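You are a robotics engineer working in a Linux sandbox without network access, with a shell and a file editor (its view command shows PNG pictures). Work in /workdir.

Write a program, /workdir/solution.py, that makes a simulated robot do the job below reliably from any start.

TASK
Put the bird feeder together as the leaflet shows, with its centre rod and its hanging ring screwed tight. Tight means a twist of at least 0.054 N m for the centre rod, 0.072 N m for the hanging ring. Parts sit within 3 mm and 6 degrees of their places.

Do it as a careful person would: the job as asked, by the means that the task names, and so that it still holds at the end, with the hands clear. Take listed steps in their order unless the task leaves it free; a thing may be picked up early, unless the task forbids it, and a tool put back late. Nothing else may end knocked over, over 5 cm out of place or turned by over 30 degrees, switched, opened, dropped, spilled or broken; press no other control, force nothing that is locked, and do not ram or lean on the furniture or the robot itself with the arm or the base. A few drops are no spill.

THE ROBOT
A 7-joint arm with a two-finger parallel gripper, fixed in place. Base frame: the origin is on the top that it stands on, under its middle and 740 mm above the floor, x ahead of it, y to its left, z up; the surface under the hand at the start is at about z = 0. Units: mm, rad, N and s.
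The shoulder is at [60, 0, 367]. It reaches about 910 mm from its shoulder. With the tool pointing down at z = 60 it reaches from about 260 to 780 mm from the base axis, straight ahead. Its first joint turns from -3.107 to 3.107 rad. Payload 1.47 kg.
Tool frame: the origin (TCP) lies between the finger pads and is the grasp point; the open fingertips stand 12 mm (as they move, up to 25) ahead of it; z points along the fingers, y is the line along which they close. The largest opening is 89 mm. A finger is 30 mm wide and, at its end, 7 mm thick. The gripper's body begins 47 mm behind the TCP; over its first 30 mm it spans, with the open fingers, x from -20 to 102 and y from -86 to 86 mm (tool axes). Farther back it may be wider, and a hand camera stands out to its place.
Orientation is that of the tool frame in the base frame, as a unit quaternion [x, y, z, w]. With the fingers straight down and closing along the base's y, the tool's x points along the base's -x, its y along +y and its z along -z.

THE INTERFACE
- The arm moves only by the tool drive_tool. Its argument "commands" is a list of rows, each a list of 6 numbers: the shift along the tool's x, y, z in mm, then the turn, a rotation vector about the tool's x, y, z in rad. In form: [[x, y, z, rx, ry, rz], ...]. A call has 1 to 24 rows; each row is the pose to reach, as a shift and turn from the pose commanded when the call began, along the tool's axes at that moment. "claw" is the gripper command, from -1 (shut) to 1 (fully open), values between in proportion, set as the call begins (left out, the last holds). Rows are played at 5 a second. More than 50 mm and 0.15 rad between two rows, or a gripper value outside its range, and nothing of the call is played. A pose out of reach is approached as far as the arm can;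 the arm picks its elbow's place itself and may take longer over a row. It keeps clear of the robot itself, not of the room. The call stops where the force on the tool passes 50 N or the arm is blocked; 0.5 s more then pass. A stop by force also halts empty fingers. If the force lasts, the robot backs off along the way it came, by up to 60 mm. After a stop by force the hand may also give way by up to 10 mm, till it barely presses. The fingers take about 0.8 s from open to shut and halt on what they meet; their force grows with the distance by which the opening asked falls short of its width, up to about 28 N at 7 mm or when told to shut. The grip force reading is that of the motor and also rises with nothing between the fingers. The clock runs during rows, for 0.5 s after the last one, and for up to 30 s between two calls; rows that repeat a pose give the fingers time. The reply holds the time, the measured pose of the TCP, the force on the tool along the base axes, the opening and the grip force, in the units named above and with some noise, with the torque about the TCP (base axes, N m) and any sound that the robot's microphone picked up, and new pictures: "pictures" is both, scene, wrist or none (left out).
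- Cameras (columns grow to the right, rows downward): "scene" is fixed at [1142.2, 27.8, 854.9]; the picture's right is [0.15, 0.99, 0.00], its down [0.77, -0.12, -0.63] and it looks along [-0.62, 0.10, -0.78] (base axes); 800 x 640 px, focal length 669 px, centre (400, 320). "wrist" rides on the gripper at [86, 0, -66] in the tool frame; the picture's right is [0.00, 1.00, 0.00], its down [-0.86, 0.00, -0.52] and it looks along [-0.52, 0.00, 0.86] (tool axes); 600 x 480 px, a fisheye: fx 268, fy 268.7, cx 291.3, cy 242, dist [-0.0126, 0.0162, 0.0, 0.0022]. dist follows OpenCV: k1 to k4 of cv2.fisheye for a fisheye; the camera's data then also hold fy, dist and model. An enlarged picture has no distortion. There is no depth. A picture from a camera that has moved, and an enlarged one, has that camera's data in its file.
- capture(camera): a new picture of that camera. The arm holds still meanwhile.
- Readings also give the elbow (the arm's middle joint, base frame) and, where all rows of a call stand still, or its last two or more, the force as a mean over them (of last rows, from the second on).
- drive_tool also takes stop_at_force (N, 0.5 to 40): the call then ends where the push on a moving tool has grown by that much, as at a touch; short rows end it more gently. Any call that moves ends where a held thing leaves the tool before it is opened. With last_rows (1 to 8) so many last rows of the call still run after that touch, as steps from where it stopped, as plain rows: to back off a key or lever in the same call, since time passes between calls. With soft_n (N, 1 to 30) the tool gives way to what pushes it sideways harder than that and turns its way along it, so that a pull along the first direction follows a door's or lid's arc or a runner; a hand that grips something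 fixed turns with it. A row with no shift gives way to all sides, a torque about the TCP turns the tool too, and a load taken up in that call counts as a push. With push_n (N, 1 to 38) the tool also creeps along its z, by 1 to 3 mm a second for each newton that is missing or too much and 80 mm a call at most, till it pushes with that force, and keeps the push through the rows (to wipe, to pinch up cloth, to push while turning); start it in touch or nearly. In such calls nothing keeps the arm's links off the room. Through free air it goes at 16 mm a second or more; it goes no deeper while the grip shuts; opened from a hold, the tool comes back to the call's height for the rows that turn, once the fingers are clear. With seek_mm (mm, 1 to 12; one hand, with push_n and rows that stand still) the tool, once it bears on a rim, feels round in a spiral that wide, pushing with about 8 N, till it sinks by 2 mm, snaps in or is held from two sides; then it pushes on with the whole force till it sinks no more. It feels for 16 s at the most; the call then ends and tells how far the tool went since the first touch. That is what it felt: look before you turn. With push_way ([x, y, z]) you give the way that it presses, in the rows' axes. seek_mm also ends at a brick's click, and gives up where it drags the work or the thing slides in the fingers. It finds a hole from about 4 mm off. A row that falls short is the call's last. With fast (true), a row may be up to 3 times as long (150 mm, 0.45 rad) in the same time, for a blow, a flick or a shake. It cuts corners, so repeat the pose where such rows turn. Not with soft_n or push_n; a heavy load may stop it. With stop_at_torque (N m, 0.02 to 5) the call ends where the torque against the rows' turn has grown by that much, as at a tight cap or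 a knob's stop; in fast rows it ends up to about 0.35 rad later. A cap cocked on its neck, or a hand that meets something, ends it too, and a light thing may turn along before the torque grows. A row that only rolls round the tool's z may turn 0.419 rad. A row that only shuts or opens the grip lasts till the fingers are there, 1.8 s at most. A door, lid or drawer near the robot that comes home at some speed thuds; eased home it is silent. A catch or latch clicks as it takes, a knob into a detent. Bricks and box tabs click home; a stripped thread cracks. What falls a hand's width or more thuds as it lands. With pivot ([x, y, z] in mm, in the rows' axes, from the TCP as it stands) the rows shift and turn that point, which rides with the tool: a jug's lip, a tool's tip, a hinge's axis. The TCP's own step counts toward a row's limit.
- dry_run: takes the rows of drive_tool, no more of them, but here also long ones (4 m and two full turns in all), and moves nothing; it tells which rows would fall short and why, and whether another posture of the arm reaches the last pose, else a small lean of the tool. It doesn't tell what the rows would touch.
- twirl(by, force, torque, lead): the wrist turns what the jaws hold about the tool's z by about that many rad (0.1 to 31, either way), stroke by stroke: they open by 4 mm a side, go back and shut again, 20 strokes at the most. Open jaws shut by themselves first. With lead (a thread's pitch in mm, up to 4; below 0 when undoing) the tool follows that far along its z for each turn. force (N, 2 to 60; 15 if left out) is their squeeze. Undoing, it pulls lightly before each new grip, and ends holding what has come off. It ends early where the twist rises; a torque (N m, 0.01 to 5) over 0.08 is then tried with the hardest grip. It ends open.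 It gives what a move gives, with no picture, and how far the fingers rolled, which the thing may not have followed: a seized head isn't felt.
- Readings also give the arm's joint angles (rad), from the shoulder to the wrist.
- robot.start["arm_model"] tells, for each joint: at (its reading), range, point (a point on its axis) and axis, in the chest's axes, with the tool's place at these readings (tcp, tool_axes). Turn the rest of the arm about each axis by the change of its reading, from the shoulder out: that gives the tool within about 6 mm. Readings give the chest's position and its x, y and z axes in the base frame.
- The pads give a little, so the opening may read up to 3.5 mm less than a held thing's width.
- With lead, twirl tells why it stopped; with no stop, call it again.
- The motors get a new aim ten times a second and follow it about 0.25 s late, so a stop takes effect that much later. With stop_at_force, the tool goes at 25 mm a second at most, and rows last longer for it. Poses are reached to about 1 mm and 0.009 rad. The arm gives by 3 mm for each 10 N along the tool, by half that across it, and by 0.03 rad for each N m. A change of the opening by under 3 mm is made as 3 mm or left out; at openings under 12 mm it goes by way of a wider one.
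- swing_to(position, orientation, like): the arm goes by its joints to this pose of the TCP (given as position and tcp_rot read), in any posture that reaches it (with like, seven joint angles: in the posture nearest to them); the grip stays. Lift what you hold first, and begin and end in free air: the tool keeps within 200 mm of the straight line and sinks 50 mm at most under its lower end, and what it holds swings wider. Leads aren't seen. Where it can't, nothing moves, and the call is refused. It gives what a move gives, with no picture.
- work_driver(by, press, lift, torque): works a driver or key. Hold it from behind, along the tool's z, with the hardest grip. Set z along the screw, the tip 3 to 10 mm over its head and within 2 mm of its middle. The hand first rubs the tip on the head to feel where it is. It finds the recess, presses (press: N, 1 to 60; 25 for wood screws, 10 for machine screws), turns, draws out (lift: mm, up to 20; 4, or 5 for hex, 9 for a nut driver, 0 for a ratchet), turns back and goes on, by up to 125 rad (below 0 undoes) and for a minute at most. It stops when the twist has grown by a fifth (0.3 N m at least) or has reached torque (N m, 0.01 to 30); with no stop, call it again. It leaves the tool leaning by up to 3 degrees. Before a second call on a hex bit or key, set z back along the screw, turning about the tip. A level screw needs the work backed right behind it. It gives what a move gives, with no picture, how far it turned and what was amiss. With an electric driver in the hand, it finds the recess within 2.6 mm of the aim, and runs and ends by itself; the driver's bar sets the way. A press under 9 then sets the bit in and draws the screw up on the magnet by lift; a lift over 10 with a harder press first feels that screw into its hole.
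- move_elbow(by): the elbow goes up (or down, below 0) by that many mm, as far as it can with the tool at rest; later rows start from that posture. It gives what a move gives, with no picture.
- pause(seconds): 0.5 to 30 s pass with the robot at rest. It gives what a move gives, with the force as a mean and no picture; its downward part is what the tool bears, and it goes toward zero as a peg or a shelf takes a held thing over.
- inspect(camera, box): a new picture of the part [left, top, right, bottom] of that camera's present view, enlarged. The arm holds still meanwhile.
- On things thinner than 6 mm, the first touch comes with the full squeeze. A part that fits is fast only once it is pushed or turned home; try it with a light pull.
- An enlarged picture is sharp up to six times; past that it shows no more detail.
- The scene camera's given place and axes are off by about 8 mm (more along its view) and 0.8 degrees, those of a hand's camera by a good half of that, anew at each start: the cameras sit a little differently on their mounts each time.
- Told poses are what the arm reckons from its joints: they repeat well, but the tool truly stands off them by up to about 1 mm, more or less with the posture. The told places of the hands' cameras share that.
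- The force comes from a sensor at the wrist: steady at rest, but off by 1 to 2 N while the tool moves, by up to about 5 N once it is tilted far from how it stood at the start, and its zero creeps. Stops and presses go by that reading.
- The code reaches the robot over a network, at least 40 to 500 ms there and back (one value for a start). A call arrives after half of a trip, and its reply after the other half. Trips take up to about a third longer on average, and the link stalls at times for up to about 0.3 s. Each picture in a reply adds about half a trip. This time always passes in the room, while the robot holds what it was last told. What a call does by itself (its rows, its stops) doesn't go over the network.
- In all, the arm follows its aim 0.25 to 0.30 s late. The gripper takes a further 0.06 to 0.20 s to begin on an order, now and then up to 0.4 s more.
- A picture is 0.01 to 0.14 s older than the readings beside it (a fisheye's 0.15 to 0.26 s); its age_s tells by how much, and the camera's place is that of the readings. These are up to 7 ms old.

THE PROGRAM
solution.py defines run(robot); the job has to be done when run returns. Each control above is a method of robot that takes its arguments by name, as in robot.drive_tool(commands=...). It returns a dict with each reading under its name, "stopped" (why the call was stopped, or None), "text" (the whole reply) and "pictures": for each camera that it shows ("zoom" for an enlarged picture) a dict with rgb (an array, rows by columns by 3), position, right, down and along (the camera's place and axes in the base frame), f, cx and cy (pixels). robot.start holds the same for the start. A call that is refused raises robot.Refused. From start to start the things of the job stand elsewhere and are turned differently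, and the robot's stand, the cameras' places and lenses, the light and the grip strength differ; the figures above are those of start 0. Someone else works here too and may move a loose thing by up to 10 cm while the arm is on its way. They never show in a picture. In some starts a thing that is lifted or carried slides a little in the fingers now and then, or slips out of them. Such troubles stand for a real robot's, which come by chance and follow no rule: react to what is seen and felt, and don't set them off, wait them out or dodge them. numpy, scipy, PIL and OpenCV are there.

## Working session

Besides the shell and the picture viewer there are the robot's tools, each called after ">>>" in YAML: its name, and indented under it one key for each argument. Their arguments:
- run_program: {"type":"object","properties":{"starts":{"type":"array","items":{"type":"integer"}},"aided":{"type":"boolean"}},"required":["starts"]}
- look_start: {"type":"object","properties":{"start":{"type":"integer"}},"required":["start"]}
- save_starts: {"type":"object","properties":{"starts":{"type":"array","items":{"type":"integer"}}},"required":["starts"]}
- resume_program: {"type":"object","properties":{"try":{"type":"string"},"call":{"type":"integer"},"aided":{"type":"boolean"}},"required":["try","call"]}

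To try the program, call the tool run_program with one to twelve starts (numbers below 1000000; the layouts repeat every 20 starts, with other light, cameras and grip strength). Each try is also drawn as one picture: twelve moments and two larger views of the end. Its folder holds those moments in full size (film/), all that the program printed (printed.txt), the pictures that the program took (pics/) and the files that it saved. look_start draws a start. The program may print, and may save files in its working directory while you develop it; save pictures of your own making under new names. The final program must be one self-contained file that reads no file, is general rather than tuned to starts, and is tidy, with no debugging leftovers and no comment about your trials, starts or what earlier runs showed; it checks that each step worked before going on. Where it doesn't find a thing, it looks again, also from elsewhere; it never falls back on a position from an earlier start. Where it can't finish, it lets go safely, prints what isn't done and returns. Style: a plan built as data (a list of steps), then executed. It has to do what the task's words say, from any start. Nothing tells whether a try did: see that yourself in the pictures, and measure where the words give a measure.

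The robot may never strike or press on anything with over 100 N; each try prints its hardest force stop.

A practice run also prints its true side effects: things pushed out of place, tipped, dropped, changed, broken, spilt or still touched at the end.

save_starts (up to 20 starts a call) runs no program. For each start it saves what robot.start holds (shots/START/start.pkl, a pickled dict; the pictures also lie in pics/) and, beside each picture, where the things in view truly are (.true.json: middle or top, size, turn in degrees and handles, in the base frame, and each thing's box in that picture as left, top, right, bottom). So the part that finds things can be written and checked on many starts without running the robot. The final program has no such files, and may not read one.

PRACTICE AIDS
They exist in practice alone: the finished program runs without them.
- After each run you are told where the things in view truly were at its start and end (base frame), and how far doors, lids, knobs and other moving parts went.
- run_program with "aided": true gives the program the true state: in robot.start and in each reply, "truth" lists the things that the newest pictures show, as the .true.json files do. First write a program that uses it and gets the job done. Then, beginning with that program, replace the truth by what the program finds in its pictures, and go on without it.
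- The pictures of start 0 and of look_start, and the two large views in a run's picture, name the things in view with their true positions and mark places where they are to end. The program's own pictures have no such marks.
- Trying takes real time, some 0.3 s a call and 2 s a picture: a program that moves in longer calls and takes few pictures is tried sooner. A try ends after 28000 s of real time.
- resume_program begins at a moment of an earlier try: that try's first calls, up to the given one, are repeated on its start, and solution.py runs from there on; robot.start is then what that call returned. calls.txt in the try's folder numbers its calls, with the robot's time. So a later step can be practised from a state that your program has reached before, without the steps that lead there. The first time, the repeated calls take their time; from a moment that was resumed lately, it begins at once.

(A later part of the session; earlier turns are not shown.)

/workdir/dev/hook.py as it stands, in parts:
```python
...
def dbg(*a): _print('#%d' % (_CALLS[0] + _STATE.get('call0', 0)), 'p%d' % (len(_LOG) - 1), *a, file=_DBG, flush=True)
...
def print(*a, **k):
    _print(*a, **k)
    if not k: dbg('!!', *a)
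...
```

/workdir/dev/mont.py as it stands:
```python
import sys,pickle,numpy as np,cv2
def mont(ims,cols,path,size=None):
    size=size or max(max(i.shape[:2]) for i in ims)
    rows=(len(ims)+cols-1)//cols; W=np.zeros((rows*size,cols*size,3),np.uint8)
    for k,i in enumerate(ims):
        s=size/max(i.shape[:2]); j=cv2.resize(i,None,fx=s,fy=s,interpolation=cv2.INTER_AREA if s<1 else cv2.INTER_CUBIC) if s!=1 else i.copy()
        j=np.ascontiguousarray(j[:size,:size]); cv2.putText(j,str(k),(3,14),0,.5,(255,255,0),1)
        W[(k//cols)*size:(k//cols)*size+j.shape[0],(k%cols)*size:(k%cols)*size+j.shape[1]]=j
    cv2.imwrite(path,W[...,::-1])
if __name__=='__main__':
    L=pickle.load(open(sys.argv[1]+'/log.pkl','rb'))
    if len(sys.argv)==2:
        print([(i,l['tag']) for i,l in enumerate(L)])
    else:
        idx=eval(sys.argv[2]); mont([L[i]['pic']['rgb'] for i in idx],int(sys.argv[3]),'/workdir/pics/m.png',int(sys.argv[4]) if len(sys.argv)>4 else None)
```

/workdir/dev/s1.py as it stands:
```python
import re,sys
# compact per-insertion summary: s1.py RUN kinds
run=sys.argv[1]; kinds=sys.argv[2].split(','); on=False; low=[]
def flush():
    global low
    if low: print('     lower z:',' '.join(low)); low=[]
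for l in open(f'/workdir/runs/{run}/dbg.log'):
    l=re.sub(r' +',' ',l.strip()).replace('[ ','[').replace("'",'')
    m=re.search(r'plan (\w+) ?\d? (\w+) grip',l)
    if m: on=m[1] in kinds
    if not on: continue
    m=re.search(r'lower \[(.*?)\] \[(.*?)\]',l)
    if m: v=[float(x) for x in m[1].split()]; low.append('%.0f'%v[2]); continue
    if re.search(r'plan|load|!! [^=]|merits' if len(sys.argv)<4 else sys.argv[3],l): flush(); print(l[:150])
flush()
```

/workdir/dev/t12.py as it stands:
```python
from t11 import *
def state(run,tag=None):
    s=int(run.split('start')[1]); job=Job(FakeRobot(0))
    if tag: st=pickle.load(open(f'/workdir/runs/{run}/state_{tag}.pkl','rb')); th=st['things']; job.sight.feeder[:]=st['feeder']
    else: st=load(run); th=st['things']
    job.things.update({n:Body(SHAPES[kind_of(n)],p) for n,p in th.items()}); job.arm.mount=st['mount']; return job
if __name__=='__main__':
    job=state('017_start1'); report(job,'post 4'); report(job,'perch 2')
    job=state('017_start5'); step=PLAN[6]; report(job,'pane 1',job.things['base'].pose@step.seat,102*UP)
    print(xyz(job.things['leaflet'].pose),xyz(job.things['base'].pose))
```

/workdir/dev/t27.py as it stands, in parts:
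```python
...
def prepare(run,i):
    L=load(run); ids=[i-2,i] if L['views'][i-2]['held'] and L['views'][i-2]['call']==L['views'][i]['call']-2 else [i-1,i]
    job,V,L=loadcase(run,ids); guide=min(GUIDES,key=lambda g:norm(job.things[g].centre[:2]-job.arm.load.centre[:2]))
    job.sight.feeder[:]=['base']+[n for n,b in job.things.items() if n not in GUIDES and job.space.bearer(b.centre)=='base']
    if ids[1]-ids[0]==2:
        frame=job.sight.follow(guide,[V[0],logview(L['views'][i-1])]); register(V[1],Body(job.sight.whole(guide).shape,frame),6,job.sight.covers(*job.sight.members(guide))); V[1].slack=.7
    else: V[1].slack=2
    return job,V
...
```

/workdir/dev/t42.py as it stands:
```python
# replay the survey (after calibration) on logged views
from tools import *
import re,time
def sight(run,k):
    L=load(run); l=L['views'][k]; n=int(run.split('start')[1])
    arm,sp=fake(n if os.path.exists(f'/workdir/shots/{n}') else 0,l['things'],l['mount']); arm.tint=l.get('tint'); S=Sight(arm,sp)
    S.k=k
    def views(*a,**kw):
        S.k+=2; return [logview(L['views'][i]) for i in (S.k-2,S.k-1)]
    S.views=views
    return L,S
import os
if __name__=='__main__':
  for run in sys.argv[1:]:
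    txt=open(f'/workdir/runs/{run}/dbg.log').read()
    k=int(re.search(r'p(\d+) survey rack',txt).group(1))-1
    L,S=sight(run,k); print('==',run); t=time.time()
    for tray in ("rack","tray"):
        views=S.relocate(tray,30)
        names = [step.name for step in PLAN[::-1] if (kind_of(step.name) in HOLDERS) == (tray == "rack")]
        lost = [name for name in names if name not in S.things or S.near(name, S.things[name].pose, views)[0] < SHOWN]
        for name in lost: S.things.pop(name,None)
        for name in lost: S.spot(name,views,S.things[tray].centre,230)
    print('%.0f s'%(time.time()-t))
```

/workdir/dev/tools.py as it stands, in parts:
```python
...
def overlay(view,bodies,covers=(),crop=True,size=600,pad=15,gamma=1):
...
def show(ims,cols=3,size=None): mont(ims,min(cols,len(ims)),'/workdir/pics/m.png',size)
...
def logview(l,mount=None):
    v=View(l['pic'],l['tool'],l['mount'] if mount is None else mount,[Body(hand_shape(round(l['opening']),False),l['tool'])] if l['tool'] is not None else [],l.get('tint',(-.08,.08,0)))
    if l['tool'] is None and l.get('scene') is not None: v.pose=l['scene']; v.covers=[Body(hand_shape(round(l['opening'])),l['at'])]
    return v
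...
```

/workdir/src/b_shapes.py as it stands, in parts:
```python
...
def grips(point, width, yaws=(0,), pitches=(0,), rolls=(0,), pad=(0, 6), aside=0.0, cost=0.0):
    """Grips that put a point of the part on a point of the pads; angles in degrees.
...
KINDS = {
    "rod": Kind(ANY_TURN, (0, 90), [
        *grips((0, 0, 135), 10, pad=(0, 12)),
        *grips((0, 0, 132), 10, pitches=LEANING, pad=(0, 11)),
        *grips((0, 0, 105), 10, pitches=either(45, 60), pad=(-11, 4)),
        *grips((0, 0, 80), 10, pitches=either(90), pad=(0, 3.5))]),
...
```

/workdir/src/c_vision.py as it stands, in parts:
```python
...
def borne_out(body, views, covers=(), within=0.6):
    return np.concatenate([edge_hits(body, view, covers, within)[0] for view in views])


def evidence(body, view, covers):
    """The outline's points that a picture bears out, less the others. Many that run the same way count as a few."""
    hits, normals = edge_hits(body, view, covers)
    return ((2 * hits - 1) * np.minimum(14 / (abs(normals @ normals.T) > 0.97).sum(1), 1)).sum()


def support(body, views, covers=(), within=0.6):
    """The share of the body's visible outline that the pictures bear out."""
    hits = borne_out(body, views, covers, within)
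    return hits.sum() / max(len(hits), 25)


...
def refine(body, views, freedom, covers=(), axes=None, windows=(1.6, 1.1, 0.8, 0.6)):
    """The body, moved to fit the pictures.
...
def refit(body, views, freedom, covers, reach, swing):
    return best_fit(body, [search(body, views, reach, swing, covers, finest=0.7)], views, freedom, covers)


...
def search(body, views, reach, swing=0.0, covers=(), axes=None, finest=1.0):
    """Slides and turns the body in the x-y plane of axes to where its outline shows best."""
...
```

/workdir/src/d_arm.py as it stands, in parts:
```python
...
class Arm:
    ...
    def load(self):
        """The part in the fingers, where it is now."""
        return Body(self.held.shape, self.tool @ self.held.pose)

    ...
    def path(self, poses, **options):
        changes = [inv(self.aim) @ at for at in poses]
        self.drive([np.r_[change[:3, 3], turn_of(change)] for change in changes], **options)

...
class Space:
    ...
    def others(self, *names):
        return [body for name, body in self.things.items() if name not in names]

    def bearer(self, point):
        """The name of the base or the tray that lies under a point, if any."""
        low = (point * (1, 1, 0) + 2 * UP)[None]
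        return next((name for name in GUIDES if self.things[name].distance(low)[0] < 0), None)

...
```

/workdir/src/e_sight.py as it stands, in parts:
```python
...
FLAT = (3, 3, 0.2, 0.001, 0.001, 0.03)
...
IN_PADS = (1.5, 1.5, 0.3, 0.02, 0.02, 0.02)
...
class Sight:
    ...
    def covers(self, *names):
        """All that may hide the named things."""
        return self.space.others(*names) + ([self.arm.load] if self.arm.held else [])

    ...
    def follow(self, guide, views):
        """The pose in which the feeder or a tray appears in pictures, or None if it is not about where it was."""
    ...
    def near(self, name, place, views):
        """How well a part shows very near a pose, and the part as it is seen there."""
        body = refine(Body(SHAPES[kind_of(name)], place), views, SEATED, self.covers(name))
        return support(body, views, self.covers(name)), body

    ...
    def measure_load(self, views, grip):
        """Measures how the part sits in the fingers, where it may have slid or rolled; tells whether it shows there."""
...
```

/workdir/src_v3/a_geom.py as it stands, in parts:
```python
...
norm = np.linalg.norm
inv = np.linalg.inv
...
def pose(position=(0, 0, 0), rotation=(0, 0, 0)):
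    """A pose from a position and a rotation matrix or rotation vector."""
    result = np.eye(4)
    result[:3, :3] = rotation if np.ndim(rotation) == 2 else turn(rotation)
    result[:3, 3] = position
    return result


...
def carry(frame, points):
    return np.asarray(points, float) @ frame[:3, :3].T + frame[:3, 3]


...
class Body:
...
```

```bash
cd /workdir; for d in runs/024_* runs/022_*; do python3 - $d <<'E'
import sys,re
cur=None;out=[];n=0
for l in open(sys.argv[1]+'/dbg.log'):
    if ' lower ' in l: n+=1
    m=re.search(r'!! == (\w+ ?\d?) call',l)
    if m: out.append('%s:%d'%(m[1].replace(' ','')[:2]+m[1].strip()[-1],n)); n=0
print(sys.argv[1][5:],' '.join(o.split(':')[1].rjust(2) for o in out[1:]))
E
done; echo "            rod cone posts(4) panes(4) perches(4) frame roof washer ring"; grep -h '!!' runs/024_*/dbg.log runs/022_*/dbg.log | grep -v "==\|calls\|review" | sed 's/.*!! //; s/ [0-9]:/:/' | cut -c1-90 | sort | uniq -c | sort -rn
```

```text
024_start11  1  1  1  1  1  1  1  1  1  1  1  3  1
024_start14  1  1  1  1  1  1 12  1  1  2  1  2  1  3  1  1  1  1
024_start20  1  1  1  1  1  1  2  3  1  1  1  1  1  1  1  1  1  1
024_start21  1  1  1  1  1  2  1  1  1
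024_start22  1  1  1  1  1  1  1  1  1  1  1  1  3  1  1  1  1  1
024_start23 
024_start24  1  2  1  1  1  1  1  1  1  2  1  1  2  1  1  1  1  1
024_start25  1  1  1  1  1  1  2  1  1  1  1  1  1  3  1  1  1  1
024_start28  1  1  1  1  1  1  1  1  1  1  1  3  2  3  1  1  1  1
024_start31  1  1  1  1  1  1
024_start32  1  1  1  1  1  1  1  1  1  1  1  1  2  1  1  1  1  1
024_start34  1  1  1  1  1  1  1  1 61  1  4  1  1  4 20  1  1  1
022_start10  1  1  1  1  2  1  1  1  1  1  1  1  3  5  1  1  1  1
022_start11  1  1  1  1  1  1  1  1  1
022_start12  1  1  1  1  1  1  1  1  2  1  2  1  1  2  1  1  1  1
022_start13  1  1  1  1  1  1  2  1  1  1  1  1  1  1  1  1  1  1
022_start14 
022_start16  1  1  1  1  1  1  1  1  1  1  1  1  3  1  1  1  1  1
022_start17  1  1  1  1  1  1  1  1  1  1  1  2  3  1  1  1  1  1
022_start18  1  1  1  1  1  1  1  1  1  1  2  1  2  2  1  1  1  1
022_start19  1  1  1  1  1  1  1  1  1  1  3  1  2  9  1  1  1  1
            rod cone posts(4) panes(4) perches(4) frame roof washer ring
     24 pane: the part is not where it was seen
      8 pane: the part does not go in
      4 pane: the part was not found
      3 washer: the part slipped out of the fingers
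      3 perch: the part is not where it was seen
      3 looking round: there is no clear way for the arm
      1 washer: the part catches on something
      1 washer: the lift was stopped: stopped in row: the held thing left the tool; the commanded 
      1 roof: the part is not where it was seen
      1 roof: the fingers did not close on the part
      1 ring: the part is not where it was seen
      1 post: no grip is in reach
      1 pane: the part does not show in its place
      1 looking round: the feeder base and the trays were not found
      1 looking round: the arm stopped on its way: the force on the tool passed its limit at 320 N
      1 looking round: the arm stopped on its way: the force on the tool passed its limit at 142 N
      1 frame: the part is not where it was seen
      1 frame: the part does not show in the fingers
      1 frame: the part does not go in
      1 frame: the fingers did not close on the part
      1 cone: the part is not where it was seen
```

```bash
cd /workdir/dev; cat > t48.py <<'E'
# pane confirms: old result, and by the holder
from t42 import *
import tools
cases=[]
for run in sorted(glob.glob('/workdir/runs/02[24]_*')):
    if not os.path.exists(run+'/log.pkl'): continue
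    for l in open(run+'/dbg.log'):
        m=re.search(r'p(\d+) confirm (pane \d) ([\d.]+) \[(.*)\]',l)
        if m: cases.append((run.split('/')[-1],int(m[1]),m[2],float(m[3]),np.array(m[4].split(),float)))
if __name__=='__main__':
  ims=[]
  for run,k,name,sh,off in cases:
    if norm(off[:2])<4.5: continue
    L,S=sight(run,k); v=logview(L['views'][k]); S.arm.held=None; b=S.things[name]; cov=S.covers(name)
    seen,shown=refit(b,[v],FLAT,cov,5,0.06)
    print(run,k,name,shown,(inv(b.pose)@seen.pose)[:3,3], 'eye',carry(inv(b.pose),v.eye))
    ims+=[overlay(v,[b,seen],cov,size=500,pad=40)]
  show(ims,3)
E
timeout 500 python3 t48.py
```

```text
022_start17 68 pane 4 0.78871137 [ 5.97 -0.29 -0.01] eye [166.65   3.44 139.37]
024_start14 50 pane 1 0.8352307 [ 5.09  0.23 -0.02] eye [158.69  -2.11 131.54]
024_start14 69 pane 4 0.84165555 [ 4.95 -0.07 -0.  ] eye [158.85  -2.72 131.52]
024_start20 50 pane 1 0.8611723 [4.63 0.7  0.02] eye [157.53   3.02 131.87]
024_start31 50 pane 1 0.64615387 [-8.11 -0.67  0.08] eye [159.04  -0.7  134.72]
```

View /workdir/pics/m.png

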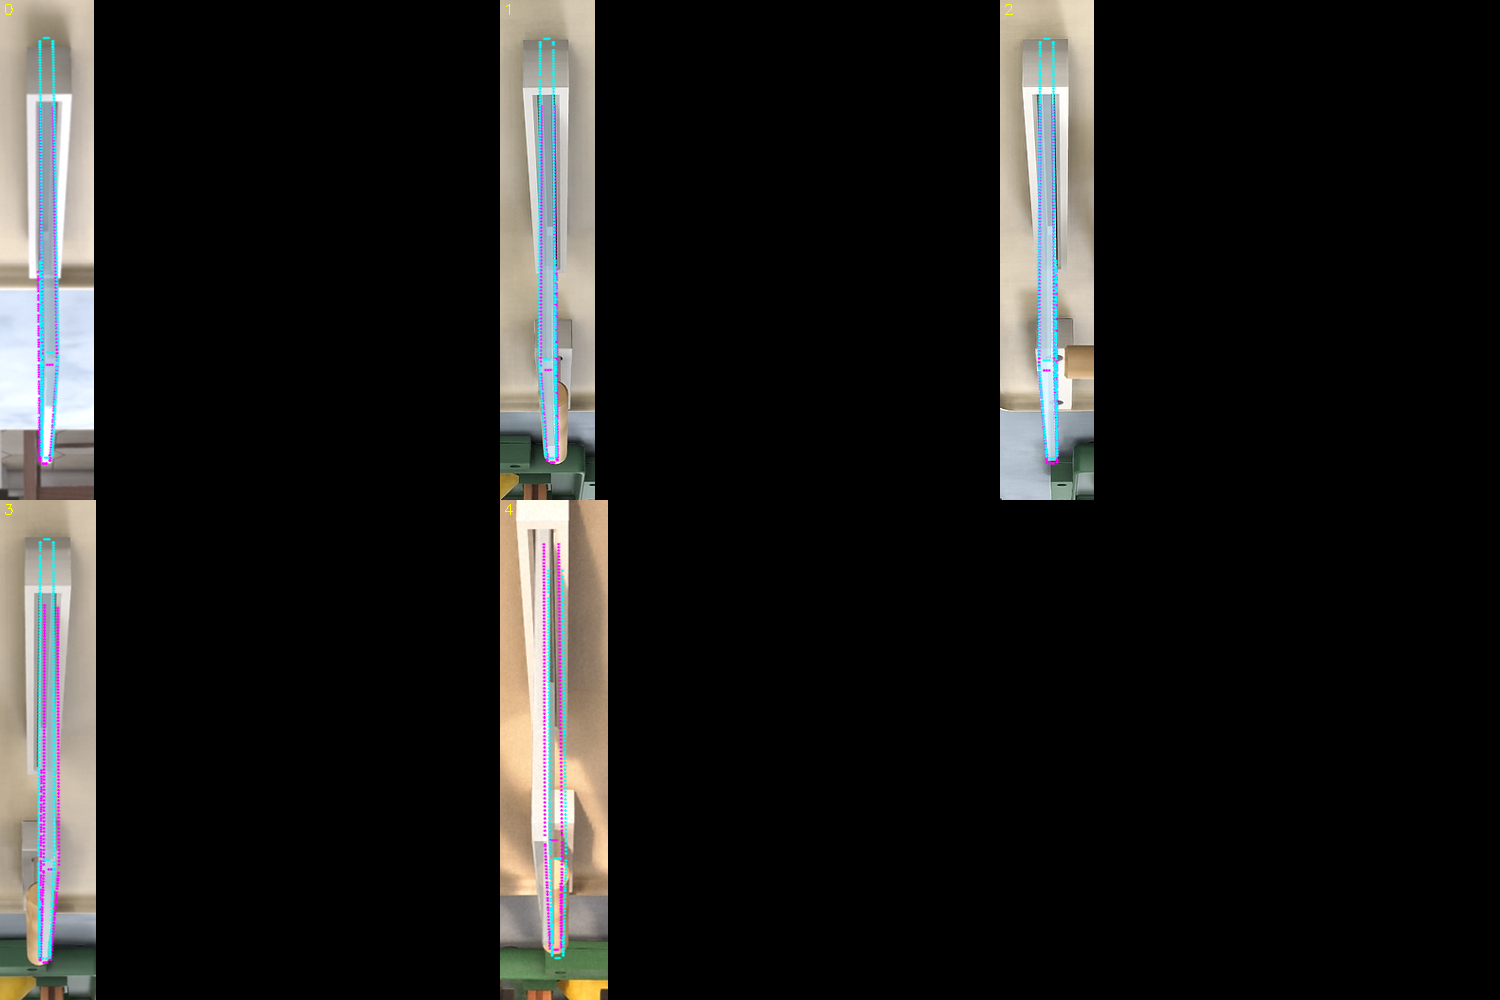

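```bash
cd /workdir/dev; python3 s1.py 024_start34 pane 'plan|load|!! [^=]|merits|confirm|above|follow|side' | sed -n '17,62p' | cut -c1-170; echo; python3 s1.py 024_start31 pane 'plan|load|!! [^=]|merits|confirm|above' | head -24 | cut -c1-170; cat t24.py | head -30
```

```text
#253 p61 plan pane 3 final grip 3 [259.4 332.29 91.97 134.5 ]
#256 p62 confirm pane 3 0.96 [1.67 -2.51 0. -0.02]
#266 p64 follow base 0.71 [-1.37 -0.98 -0.32 0.07]
#267 p65 side view 0.85 [1.79 0.59 2.16] [2.26 -4.18 -2.87]
#267 p65 load 0.87 [-1.34 0.7 -0.14] [0.15 0.68 0.54] [0.96/178, 0.65/74]
     lower z: 82 82 82 82 82 82 82 82 82 82 82 82 82 82 82
#297 p65 !! pane 3: the part does not go in
#302 p67 follow base 0.71 [0.14 -0.18 -0.57 0.04]
#303 p68 side view 0.85 [1.92 0.31 1.84] [2.83 -4.35 -2.67]
#303 p68 load 0.87 [-0.21 0.29 -0.01] [0.02 -0.01 -0.31] [0.97/179, 0.62/75]
     lower z: 82 82 82 82 82 82 82 82 82 82 82 82 82 82 82
#333 p68 !! pane 3: the part does not go in
#338 p70 follow base 0.73 [0.07 -0.07 -0.52 -0.1 ]
#339 p71 side view 0.85 [1.92 0.29 2.02] [2.8 -5.5 -4.15]
#339 p71 load 0.86 [-0.14 -0.24 0.02] [-0. 0. -0.22] [0.95/180, 0.64/75]
     lower z: 82 83 82 82 82 82 82 82 82 82 82 82 82 82 82
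#369 p71 !! pane 3: the part does not go in
#370 p71 replan (False, rack)
#375 p73 follow rack 0.79 [-0.29 1.19 -0.14 0.19]
#376 p74 side view 0.90 [-0.22 0.95 2.95] [10.19 -2.8 1.84]
#376 p74 load 0.78 [-1.52 3.48 -0.19] [0.13 -0.18 -2.14] [0.96/177, 0.54/135]
#376 p74 replan (True, base)
#381 p76 follow base 0.69 [-0.45 0.18 -0.56 -0.01]
#382 p77 side view 0.85 [2.02 0.59 1.62] [2.03 -5.67 -4.41]
#382 p77 load 0.88 [0.64 -1.91 0.09] [-0.06 0.09 1.18] [0.95/184, 0.67/62]
     lower z: 82 82 82 82 82 82 82 82 82 82 82 82 82 82 82
#412 p77 !! pane 3: the part does not go in
#417 p79 follow base 0.72 [0.46 -0.1 -0.65 0.08]
#418 p80 side view 0.85 [1.87 0.24 1.7 ] [2.39 -4.76 -3.17]
#418 p80 merits [[18.0, 8.0], [17.0, 27.0], [18.0, 8.0], [15.0, 12.0], [16.0, -9.0], [14.0, 12.0], [8.0, -12.0], [10.0, 11.0], [6.0, -6.0]] [7.9 0. 4.
#418 p80 load 0.96 [3.89 -7.91 0.04] [-0.14 -0.03 0.08] [0.96/191, 0.95/74]
#418 p80 replan (True, base)
#422 p82 follow base 0.71 [-0.01 -0.12 -0.29 0.07]
#423 p83 side view 0.85 [1.98 0.45 2.08] [2.91 -4.15 -2.33]
#423 p83 load 0.95 [0.02 -0.13 0. ] [0.03 -0.02 -0.01] [0.95/176, 0.96/73]
     lower z: 4
#432 p85 follow base 0.63 [-0.39 1.12 -0.35 -0.26]
#432 p85 above pane 3 1.00 [0.29 -0.44 -0.77] 0.96 2.1
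#432 p85 plan pane 4 final grip 3 [225.67 299.6 91.97 134.69]
#436 p86 confirm pane 4 0.98 [1.59 -2.46 -0.01 -0.27]
#446 p88 follow base 0.68 [-0.1 -0.54 -0.05 0.26]
#447 p89 side view 0.84 [1.75 1.04 1.19] [-0.35 -3.48 -2.95]
#447 p89 load 0.87 [-0.16 0.02 -0.48] [0.26 0.6 0.09] [0.96/182, 0.65/74]
     lower z: 0
#456 p91 follow base 0.65 [0.47 0.6 -0. -0.14]
#456 p91 above pane 4 1.00 [0.93 0.16 -0.86] 0.97 1.7

#209 p49 plan pane 1 final grip 3 [256.74 328.73 91.97 134.37]
#213 p50 confirm pane 1 0.65 [6.15 -5.33 0.08 -0.24]
#213 p50 plan pane 1 final grip 3 [262.89 323.38 92.04 134.1 ]
#216 p51 confirm pane 1 0.71 [-0.03 0.45 -0.04 0.57]
#226 p54 load 0.71 [0.01 1.04 0.1 ] [0.64 0.78 -0.36] [0.81/169, 0.52/98]
     lower z: 82 81 81 81 81 81 82 81 81 81 81 81 82 81 81
#256 p54 !! pane 1: the part does not go in
#262 p57 load 0.76 [1.1 -0.65 0.28] [0.17 0.4 -0.86] [0.90/170, 0.53/99]
     lower z: 82 82 82 82 82 82 82 82 82 82 82 82 82 82 82
#292 p57 !! pane 1: the part does not go in
#298 p60 load 0.71 [0.74 -0.81 0.04] [-0.03 0.08 -0.33] [0.88/166, 0.43/97]
     lower z: 82 82 82 82 82 82 82 82 82 82 82 82 82 82 82
#328 p60 !! pane 1: the part does not go in
#329 p60 replan (False, rack)
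#335 p63 merits [[13.0, -9.0], [11.0, 6.0], [13.0, -9.0], [12.0, -8.0], [15.0, -21.0], [10.0, -23.0], [5.0, -24.0], [9.0, -19.0], [4.0, -9.0]] [9.2 0.
#335 p63 load 0.62 [0.13 -0.27 0.05] [-0.42 -0. -0.5 ] [0.92/164, 0.28/144]
     lower z: 13 13 13 13 13 13 13 13 13 13 13 13 13 13 13
#365 p63 !! pane 1: the part does not go in
#371 p66 merits [[11.0, -4.0], [19.0, 13.0], [11.0, -4.0], [8.0, -3.0], [12.0, -19.0], [7.0, -14.0], [5.0, -19.0], [8.0, -11.0], [4.0, -6.0]] [4.4 0. 
#371 p66 load 0.84 [3.34 -4.62 -0.01] [0.05 0.07 0.29] [0.93/169, 0.73/141]
     lower z: 14 13 -0
#382 p68 above pane 1 0.46 [0.02 0.1 -0.09] 0.46 16.7
#382 p68 !! pane 1: the part does not show in its place
#388 p70 above pane 1 0.00 [0. 0. 0.] 0.00 2.0
from t12 import *
def loadcase(run,ids):
    """ids: wrist close view, scene view"""
    L=load(run); l=L['views'][ids[-1]]; job=state(run); job.things.clear(); job.things.update(bodies(l))
    arm=job.arm; arm.tool=l['at']; arm.opening=l['opening']; arm.held=Body(SHAPES[l['held'][0]],l['held'][1]); V=[logview(L['views'][i]) for i in ids]
    return job,V,L
if __name__=='__main__':
    run=sys.argv[1]; ids=eval(sys.argv[2]); job,V,L=loadcase(run,ids); arm=job.arm
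    base=job.things['base']; register(V[1],base,6); V[1].slack=.7
    before=arm.load; after=Body(before.shape,arm.tool@L['views'][ids[-1]+1]['held'][1]) if L['views'][ids[-1]+1]['held'] else before
    print(xyz(before.pose),xyz(after.pose))
    for b in (before,after): print([('%.2f'%support(b,[v]),len(borne_out(b,[v]))) for v in V])
    show([overlay(v,[b],size=600,pad=40) for b in (before,after) for v in V],2)
```

```bash
cd /workdir/dev; cat > t49.py <<'E'
from t27 import *
run='024_start34'; ims=[]
L=load(run); good=L['views'][83]['held'][1]
for i in (65,89):
    job,V=prepare(run,i); b0=job.arm.load; b1=Body(b0.shape,job.arm.tool@L['views'][i+1]['held'][1]) if L['views'][i+1]['held'] else None
    job.sight.measure_load(V,KINDS['pane'].grips[3]); b1=job.arm.load
    bs=[b0,b1]+([Body(b0.shape,job.arm.tool@good)] if i==65 else [])
    for b in bs: print(i,(inv(b0.pose)@b.pose)[:3,3],['%.2f/%d e%.0f'%(support(b,[v],job.space.others()),len(borne_out(b,[v],job.space.others())),evidence(b,v,job.space.others())) for v in V])
    ims+=[overlay(V[0],bs,size=600,pad=30),overlay(V[1],bs[1:],size=600,pad=30),cv2.resize(V[1].rgb,(600,600))]
show(ims,3)
E
timeout 500 python3 t49.py
```

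```text
65 [-0.  0.  0.] ['0.29/131 e-8', '0.40/77 e-10']
65 [-2.33 -0.53  0.31] ['0.97/175 e17', '0.66/74 e13']
65 [ 5.68 -0.52  3.47] ['0.93/187 e7', '0.96/80 e25']
89 [0. 0. 0.] ['0.60/130 e8', '0.35/74 e-0']
89 [-0.19 -0.71  0.09] ['0.96/182 e18', '0.65/74 e14']
```

View /workdir/pics/m.png

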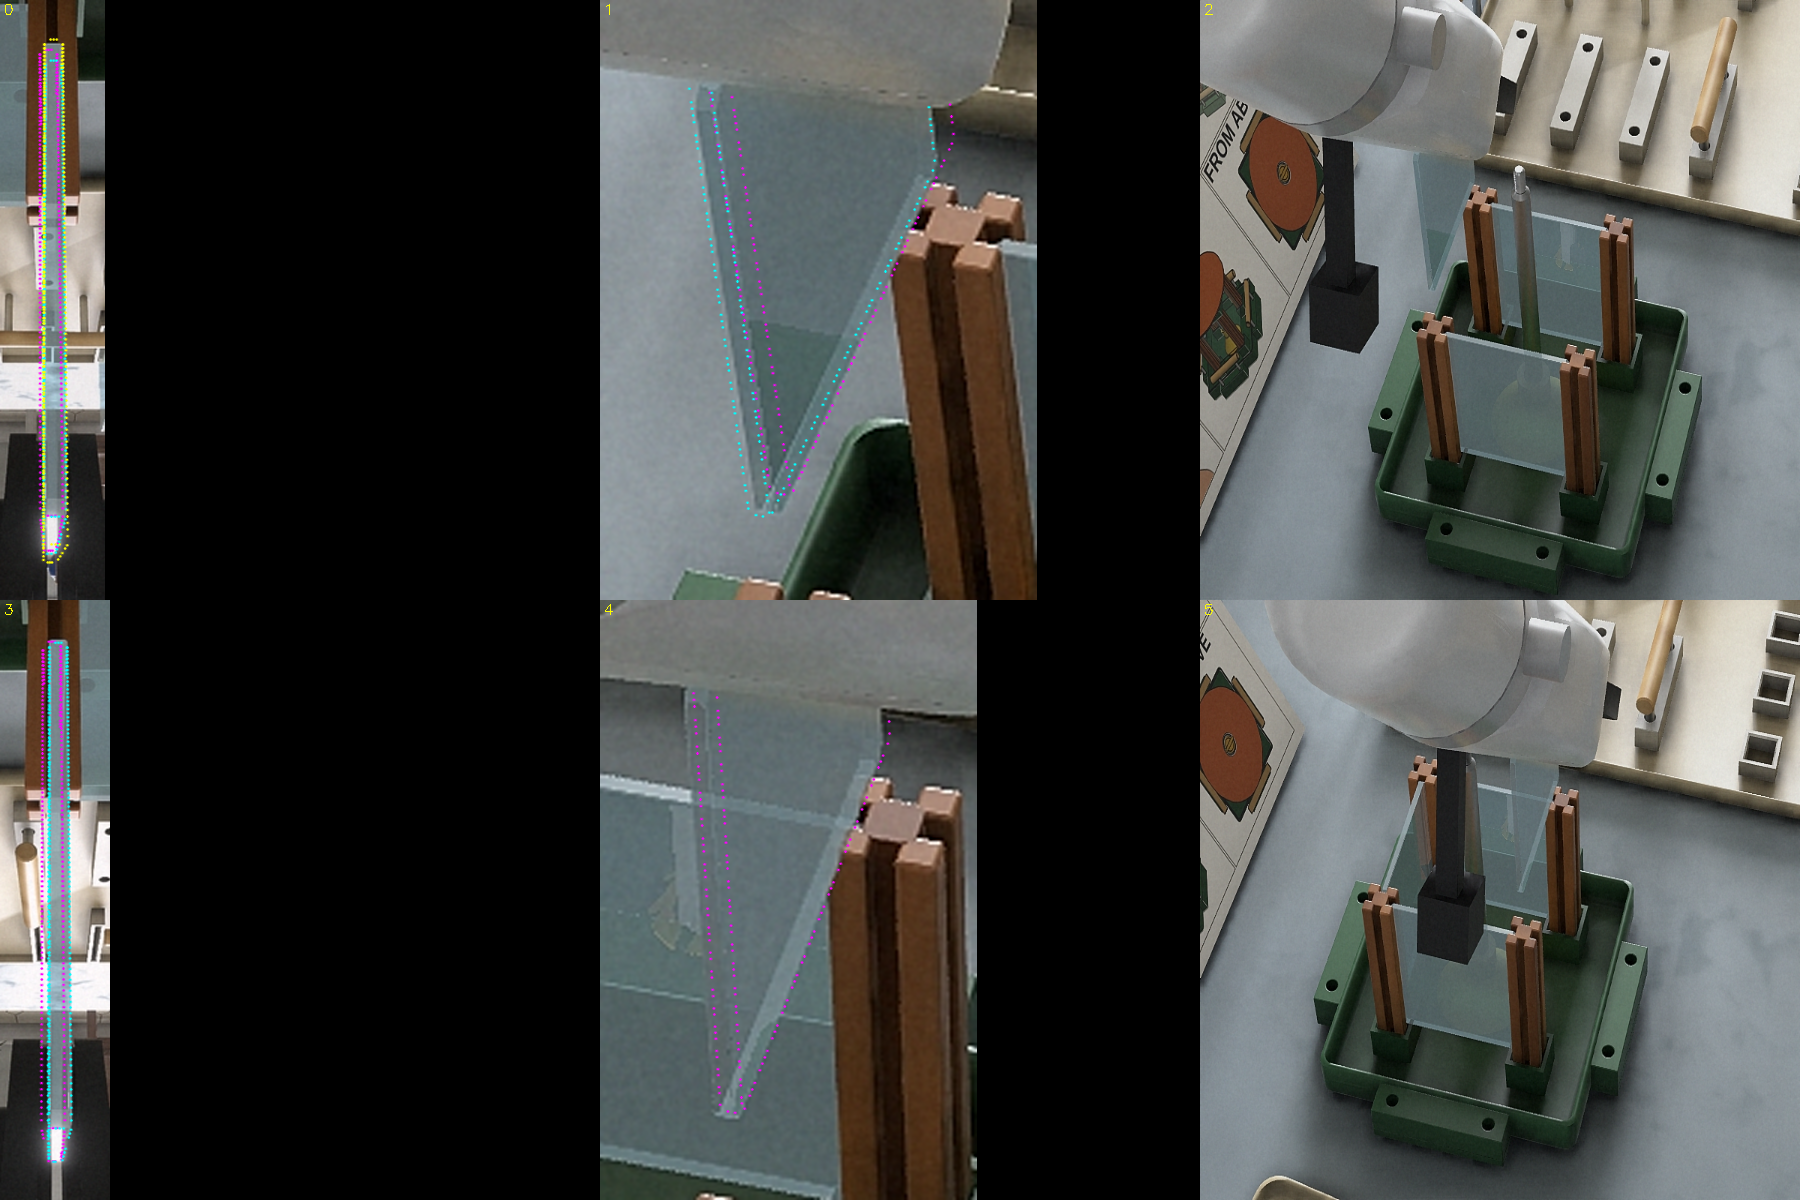

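```bash
cd /workdir/dev; cat > t50.py <<'E'
# along-pane error of old confirm and of holder-based confirm, judged by the in-hand fit with the best side support
from t48 import *
import t27
tools.dbg=lambda *a:None
out=[]
for run,k,name,sh,off in cases:
    if sh<0.6: continue
    L,S=sight(run,k); v=logview(L['views'][k]); S.arm.held=None; b=Body(S.things[name].shape,S.things[name].pose.copy()); cov=S.covers(name)
    if S.space.bearer(b.centre)!='rack': continue
    old,_=refit(b,[v],FLAT,cov,5,0.06)
    local=inv(S.things['rack'].pose)@b.pose
    frame=S.follow('rack',[v])
    if frame is None: print(run,k,'rack not followed'); continue
    shown,new=S.near(name,frame@local,[v]); new.pose=S.things['rack'].pose@inv(frame)@new.pose
    nxt=[i for i in range(k+1,min(k+6,len(L['views']))) if L['views'][i]['held'] and L['views'][i]['tool'] is None]
    if not nxt: continue
    job,V=t27.prepare(run,nxt[0]); ld=job.arm.load; cv=job.space.others()
    fits=[refine(Body(ld.shape,ld.pose@pose((x,0,0))),V,IN_PADS,cv) for x in (-8,-6,-4,-2,0,2,4,6,8)]
    best=max(fits,key=lambda f:sum(evidence(f,w,cv) for w in V)); d=(inv(ld.pose)@best.pose)[:3,3]
    e_new=d[0]-(inv(old.pose)@new.pose)[0,3]
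    print(run,k,name,'%.2f'%shown,'old err %.1f new err %.1f'%(d[0],e_new),'dz %.1f'%d[2],'side %.2f'%support(best,V[1:],cv),'rack dz %.1f'%frame[2,3],flush=True)
    out.append((d[0],e_new,support(best,V[1:],cv)))
o=np.array(out); g=o[o[:,2]>0.8]; print(len(g),'old',g[:,0].mean(),g[:,0].std(),'new',g[:,1].mean(),g[:,1].std())
E
timeout 570 python3 t50.py 2>&1 | tail -80
```

```text
022_start10 50 pane 1 0.95 old err -1.0 new err 1.3 dz 0.0 side 0.72 rack dz -0.9
022_start10 56 pane 2 0.91 old err -3.3 new err -0.5 dz 0.1 side 0.90 rack dz -0.1
022_start10 62 pane 3 0.98 old err 2.7 new err 0.8 dz 0.1 side 0.86 rack dz 0.3
022_start10 68 pane 4 0.90 old err 0.5 new err 0.9 dz 0.0 side 0.93 rack dz 0.6
022_start11 54 pane 1 0.83 old err 1.3 new err -0.1 dz -0.0 side 0.98 rack dz 0.5
022_start11 60 pane 2 0.93 old err -0.9 new err -0.1 dz 0.0 side 0.96 rack dz 0.3
022_start11 66 pane 3 0.92 old err 3.5 new err 1.0 dz -0.0 side 0.94 rack dz 0.4
022_start12 52 pane 1 1.00 old err 1.0 new err 0.9 dz 0.2 side 0.80 rack dz 0.1
022_start12 58 pane 2 0.98 old err 2.3 new err 1.0 dz 0.0 side 0.70 rack dz 0.5
022_start12 64 pane 3 0.98 old err 0.6 new err -0.8 dz 0.1 side 0.85 rack dz 0.2
022_start12 115 pane 4 0.99 old err -0.8 new err -0.5 dz 0.2 side 0.71 rack dz 0.1
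022_start13 53 pane 1 0.92 old err 0.0 new err -0.3 dz 0.0 side 0.95 rack dz 0.3
022_start13 65 pane 2 0.98 old err -0.2 new err -0.4 dz 0.1 side 0.98 rack dz 0.4
022_start13 71 pane 3 0.96 old err -0.1 new err -0.3 dz 0.2 side 0.95 rack dz 0.3
022_start13 77 pane 4 0.95 old err -0.1 new err -0.1 dz 0.2 side 0.96 rack dz 1.0
022_start16 52 pane 1 0.98 old err -0.9 new err 0.8 dz -0.0 side 0.98 rack dz -0.1
022_start16 58 pane 2 0.97 old err 2.1 new err 1.3 dz -0.0 side 0.95 rack dz -0.3
022_start16 64 pane 3 0.99 old err 4.5 new err 3.2 dz -0.0 side 0.79 rack dz -0.2
022_start16 72 pane 4 0.93 old err -2.2 new err -1.0 dz -0.1 side 0.96 rack dz 0.3
022_start17 50 pane 1 0.97 old err 0.1 new err 1.5 dz -0.2 side 0.62 rack dz -0.6
022_start17 56 pane 2 0.85 old err -0.3 new err 0.2 dz -0.0 side 0.88 rack dz 0.2
022_start17 62 pane 3 0.91 old err 0.5 new err 1.8 dz -0.1 side 0.91 rack dz 0.4
022_start17 68 pane 4 0.83 old err -4.4 new err 0.8 dz -0.1 side 0.80 rack dz 0.5
022_start17 69 pane 4 0.71 old err -4.4 new err -7.5 dz -0.1 side 0.80 rack dz 0.9
022_start18 50 pane 1 0.95 old err 0.9 new err -0.4 dz -0.1 side 0.59 rack dz -0.1
022_start18 56 pane 2 0.94 old err -2.0 new err 0.5 dz -0.2 side 0.80 rack dz 0.2
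022_start18 62 pane 3 0.97 old err 2.1 new err 0.5 dz -0.2 side 0.87 rack dz 0.3
022_start18 68 pane 4 0.97 old err 2.6 new err 1.2 dz -0.1 side 0.94 rack dz -0.2
022_start19 50 pane 1 0.94 old err 1.3 new err -0.6 dz 0.1 side 0.97 rack dz -0.2
022_start19 56 pane 2 0.90 old err 1.9 new err 1.6 dz -0.1 side 0.91 rack dz -0.2
022_start19 62 pane 3 0.95 old err 0.4 new err 0.2 dz 0.0 side 0.79 rack dz 0.2
022_start19 68 pane 4 0.94 old err 1.4 new err 0.3 dz 0.2 side 0.97 rack dz 0.8
024_start14 50 pane 1 0.95 old err -3.7 new err 0.5 dz -0.1 side 0.74 rack dz 0.2
024_start14 51 pane 1 0.83 old err -3.7 new err -4.0 dz -0.1 side 0.74 rack dz 0.1
024_start14 57 pane 2 0.95 old err -2.6 new err 0.1 dz -0.2 side 0.88 rack dz -0.1
024_start14 63 pane 3 0.94 old err -3.2 new err -1.2 dz 0.0 side 0.87 rack dz 0.1
024_start14 69 pane 4 0.87 old err -5.5 new err -1.3 dz -0.1 side 0.87 rack dz 0.1
024_start14 78 pane 4 0.94 old err -0.7 new err 0.1 dz -0.0 side 0.53 rack dz -0.2
024_start20 50 pane 1 0.97 old err -1.3 new err 2.4 dz 0.1 side 0.86 rack dz 0.1
024_start20 56 pane 2 1.00 old err 1.9 new err -0.3 dz 0.1 side 0.94 rack dz -0.1
024_start20 62 pane 3 0.96 old err 1.5 new err 0.7 dz 0.2 side 0.81 rack dz 0.2
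024_start20 68 pane 4 0.87 old err -1.6 new err -0.1 dz 0.1 side 0.80 rack dz 1.0
024_start22 50 pane 1 0.98 old err -0.8 new err 0.2 dz 0.0 side 0.88 rack dz 0.2
024_start22 56 pane 2 0.99 old err -0.9 new err -0.9 dz -0.1 side 0.98 rack dz -0.0
024_start22 62 pane 3 0.98 old err -0.3 new err -0.1 dz -0.0 side 0.83 rack dz 0.1
024_start22 68 pane 4 0.99 old err -0.8 new err -0.6 dz -0.0 side 0.84 rack dz -0.4
024_start24 53 pane 1 0.99 old err 1.6 new err 0.1 dz 0.1 side 0.87 rack dz 0.1
024_start24 59 pane 2 1.00 old err 1.7 new err 0.1 dz -0.0 side 0.98 rack dz -0.2
024_start24 65 pane 3 0.96 old err 4.3 new err 2.5 dz -0.3 side 0.98 rack dz -0.3
024_start24 71 pane 4 0.96 old err 0.7 new err -2.5 dz 0.4 side 0.84 rack dz 0.6
024_start25 50 pane 1 0.87 old err 0.3 new err 0.3 dz 0.0 side 0.97 rack dz 0.4
024_start25 62 pane 2 0.94 old err -0.4 new err -0.5 dz 0.0 side 0.98 rack dz 0.1
024_start25 68 pane 3 0.81 old err 0.2 new err -0.0 dz 0.1 side 0.95 rack dz 0.3
024_start25 74 pane 4 0.79 old err -0.2 new err 0.0 dz -0.0 side 0.99 rack dz -0.4
024_start28 50 pane 1 0.98 old err 3.3 new err 0.8 dz 0.2 side 0.85 rack dz 0.5
024_start28 56 pane 2 0.99 old err 2.8 new err 0.8 dz 0.3 side 0.92 rack dz 0.4
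024_start28 62 pane 3 1.00 old err 2.4 new err 0.1 dz 0.2 side 0.90 rack dz 0.6
024_start28 68 pane 4 1.00 old err 3.3 new err 0.4 dz 0.2 side 0.97 rack dz 1.0
024_start31 50 pane 1 0.92 old err 7.7 new err -1.5 dz 0.0 side 0.68 rack dz -0.6
024_start31 51 pane 1 0.64 old err 7.7 new err 6.2 dz 0.0 side 0.68 rack dz -0.0
024_start32 50 pane 1 0.95 old err 0.6 new err 0.2 dz 0.2 side 0.89 rack dz -0.1
024_start32 56 pane 2 0.94 old err 1.2 new err 2.3 dz -0.1 side 0.60 rack dz 0.3
024_start32 62 pane 3 0.92 old err 1.3 new err 1.1 dz 0.1 side 0.77 rack dz 0.1
024_start32 68 pane 4 0.89 old err 2.0 new err 1.4 dz 0.3 side 0.95 rack dz 0.2
024_start34 50 pane 1 0.99 old err 2.6 new err 0.0 dz -0.0 side 0.90 rack dz 0.2
024_start34 56 pane 2 0.99 old err -0.4 new err -0.6 dz -0.1 side 0.82 rack dz 0.5
024_start34 62 pane 3 1.00 old err 2.0 new err -1.3 dz 0.2 side 0.96 rack dz 0.8
024_start34 86 pane 4 0.99 old err 1.2 new err -1.4 dz 0.0 side 0.76 rack dz 1.1
49 old 0.5272480597220838 1.9352141030482972 new 0.14031847114575907 0.9351890434130922
```

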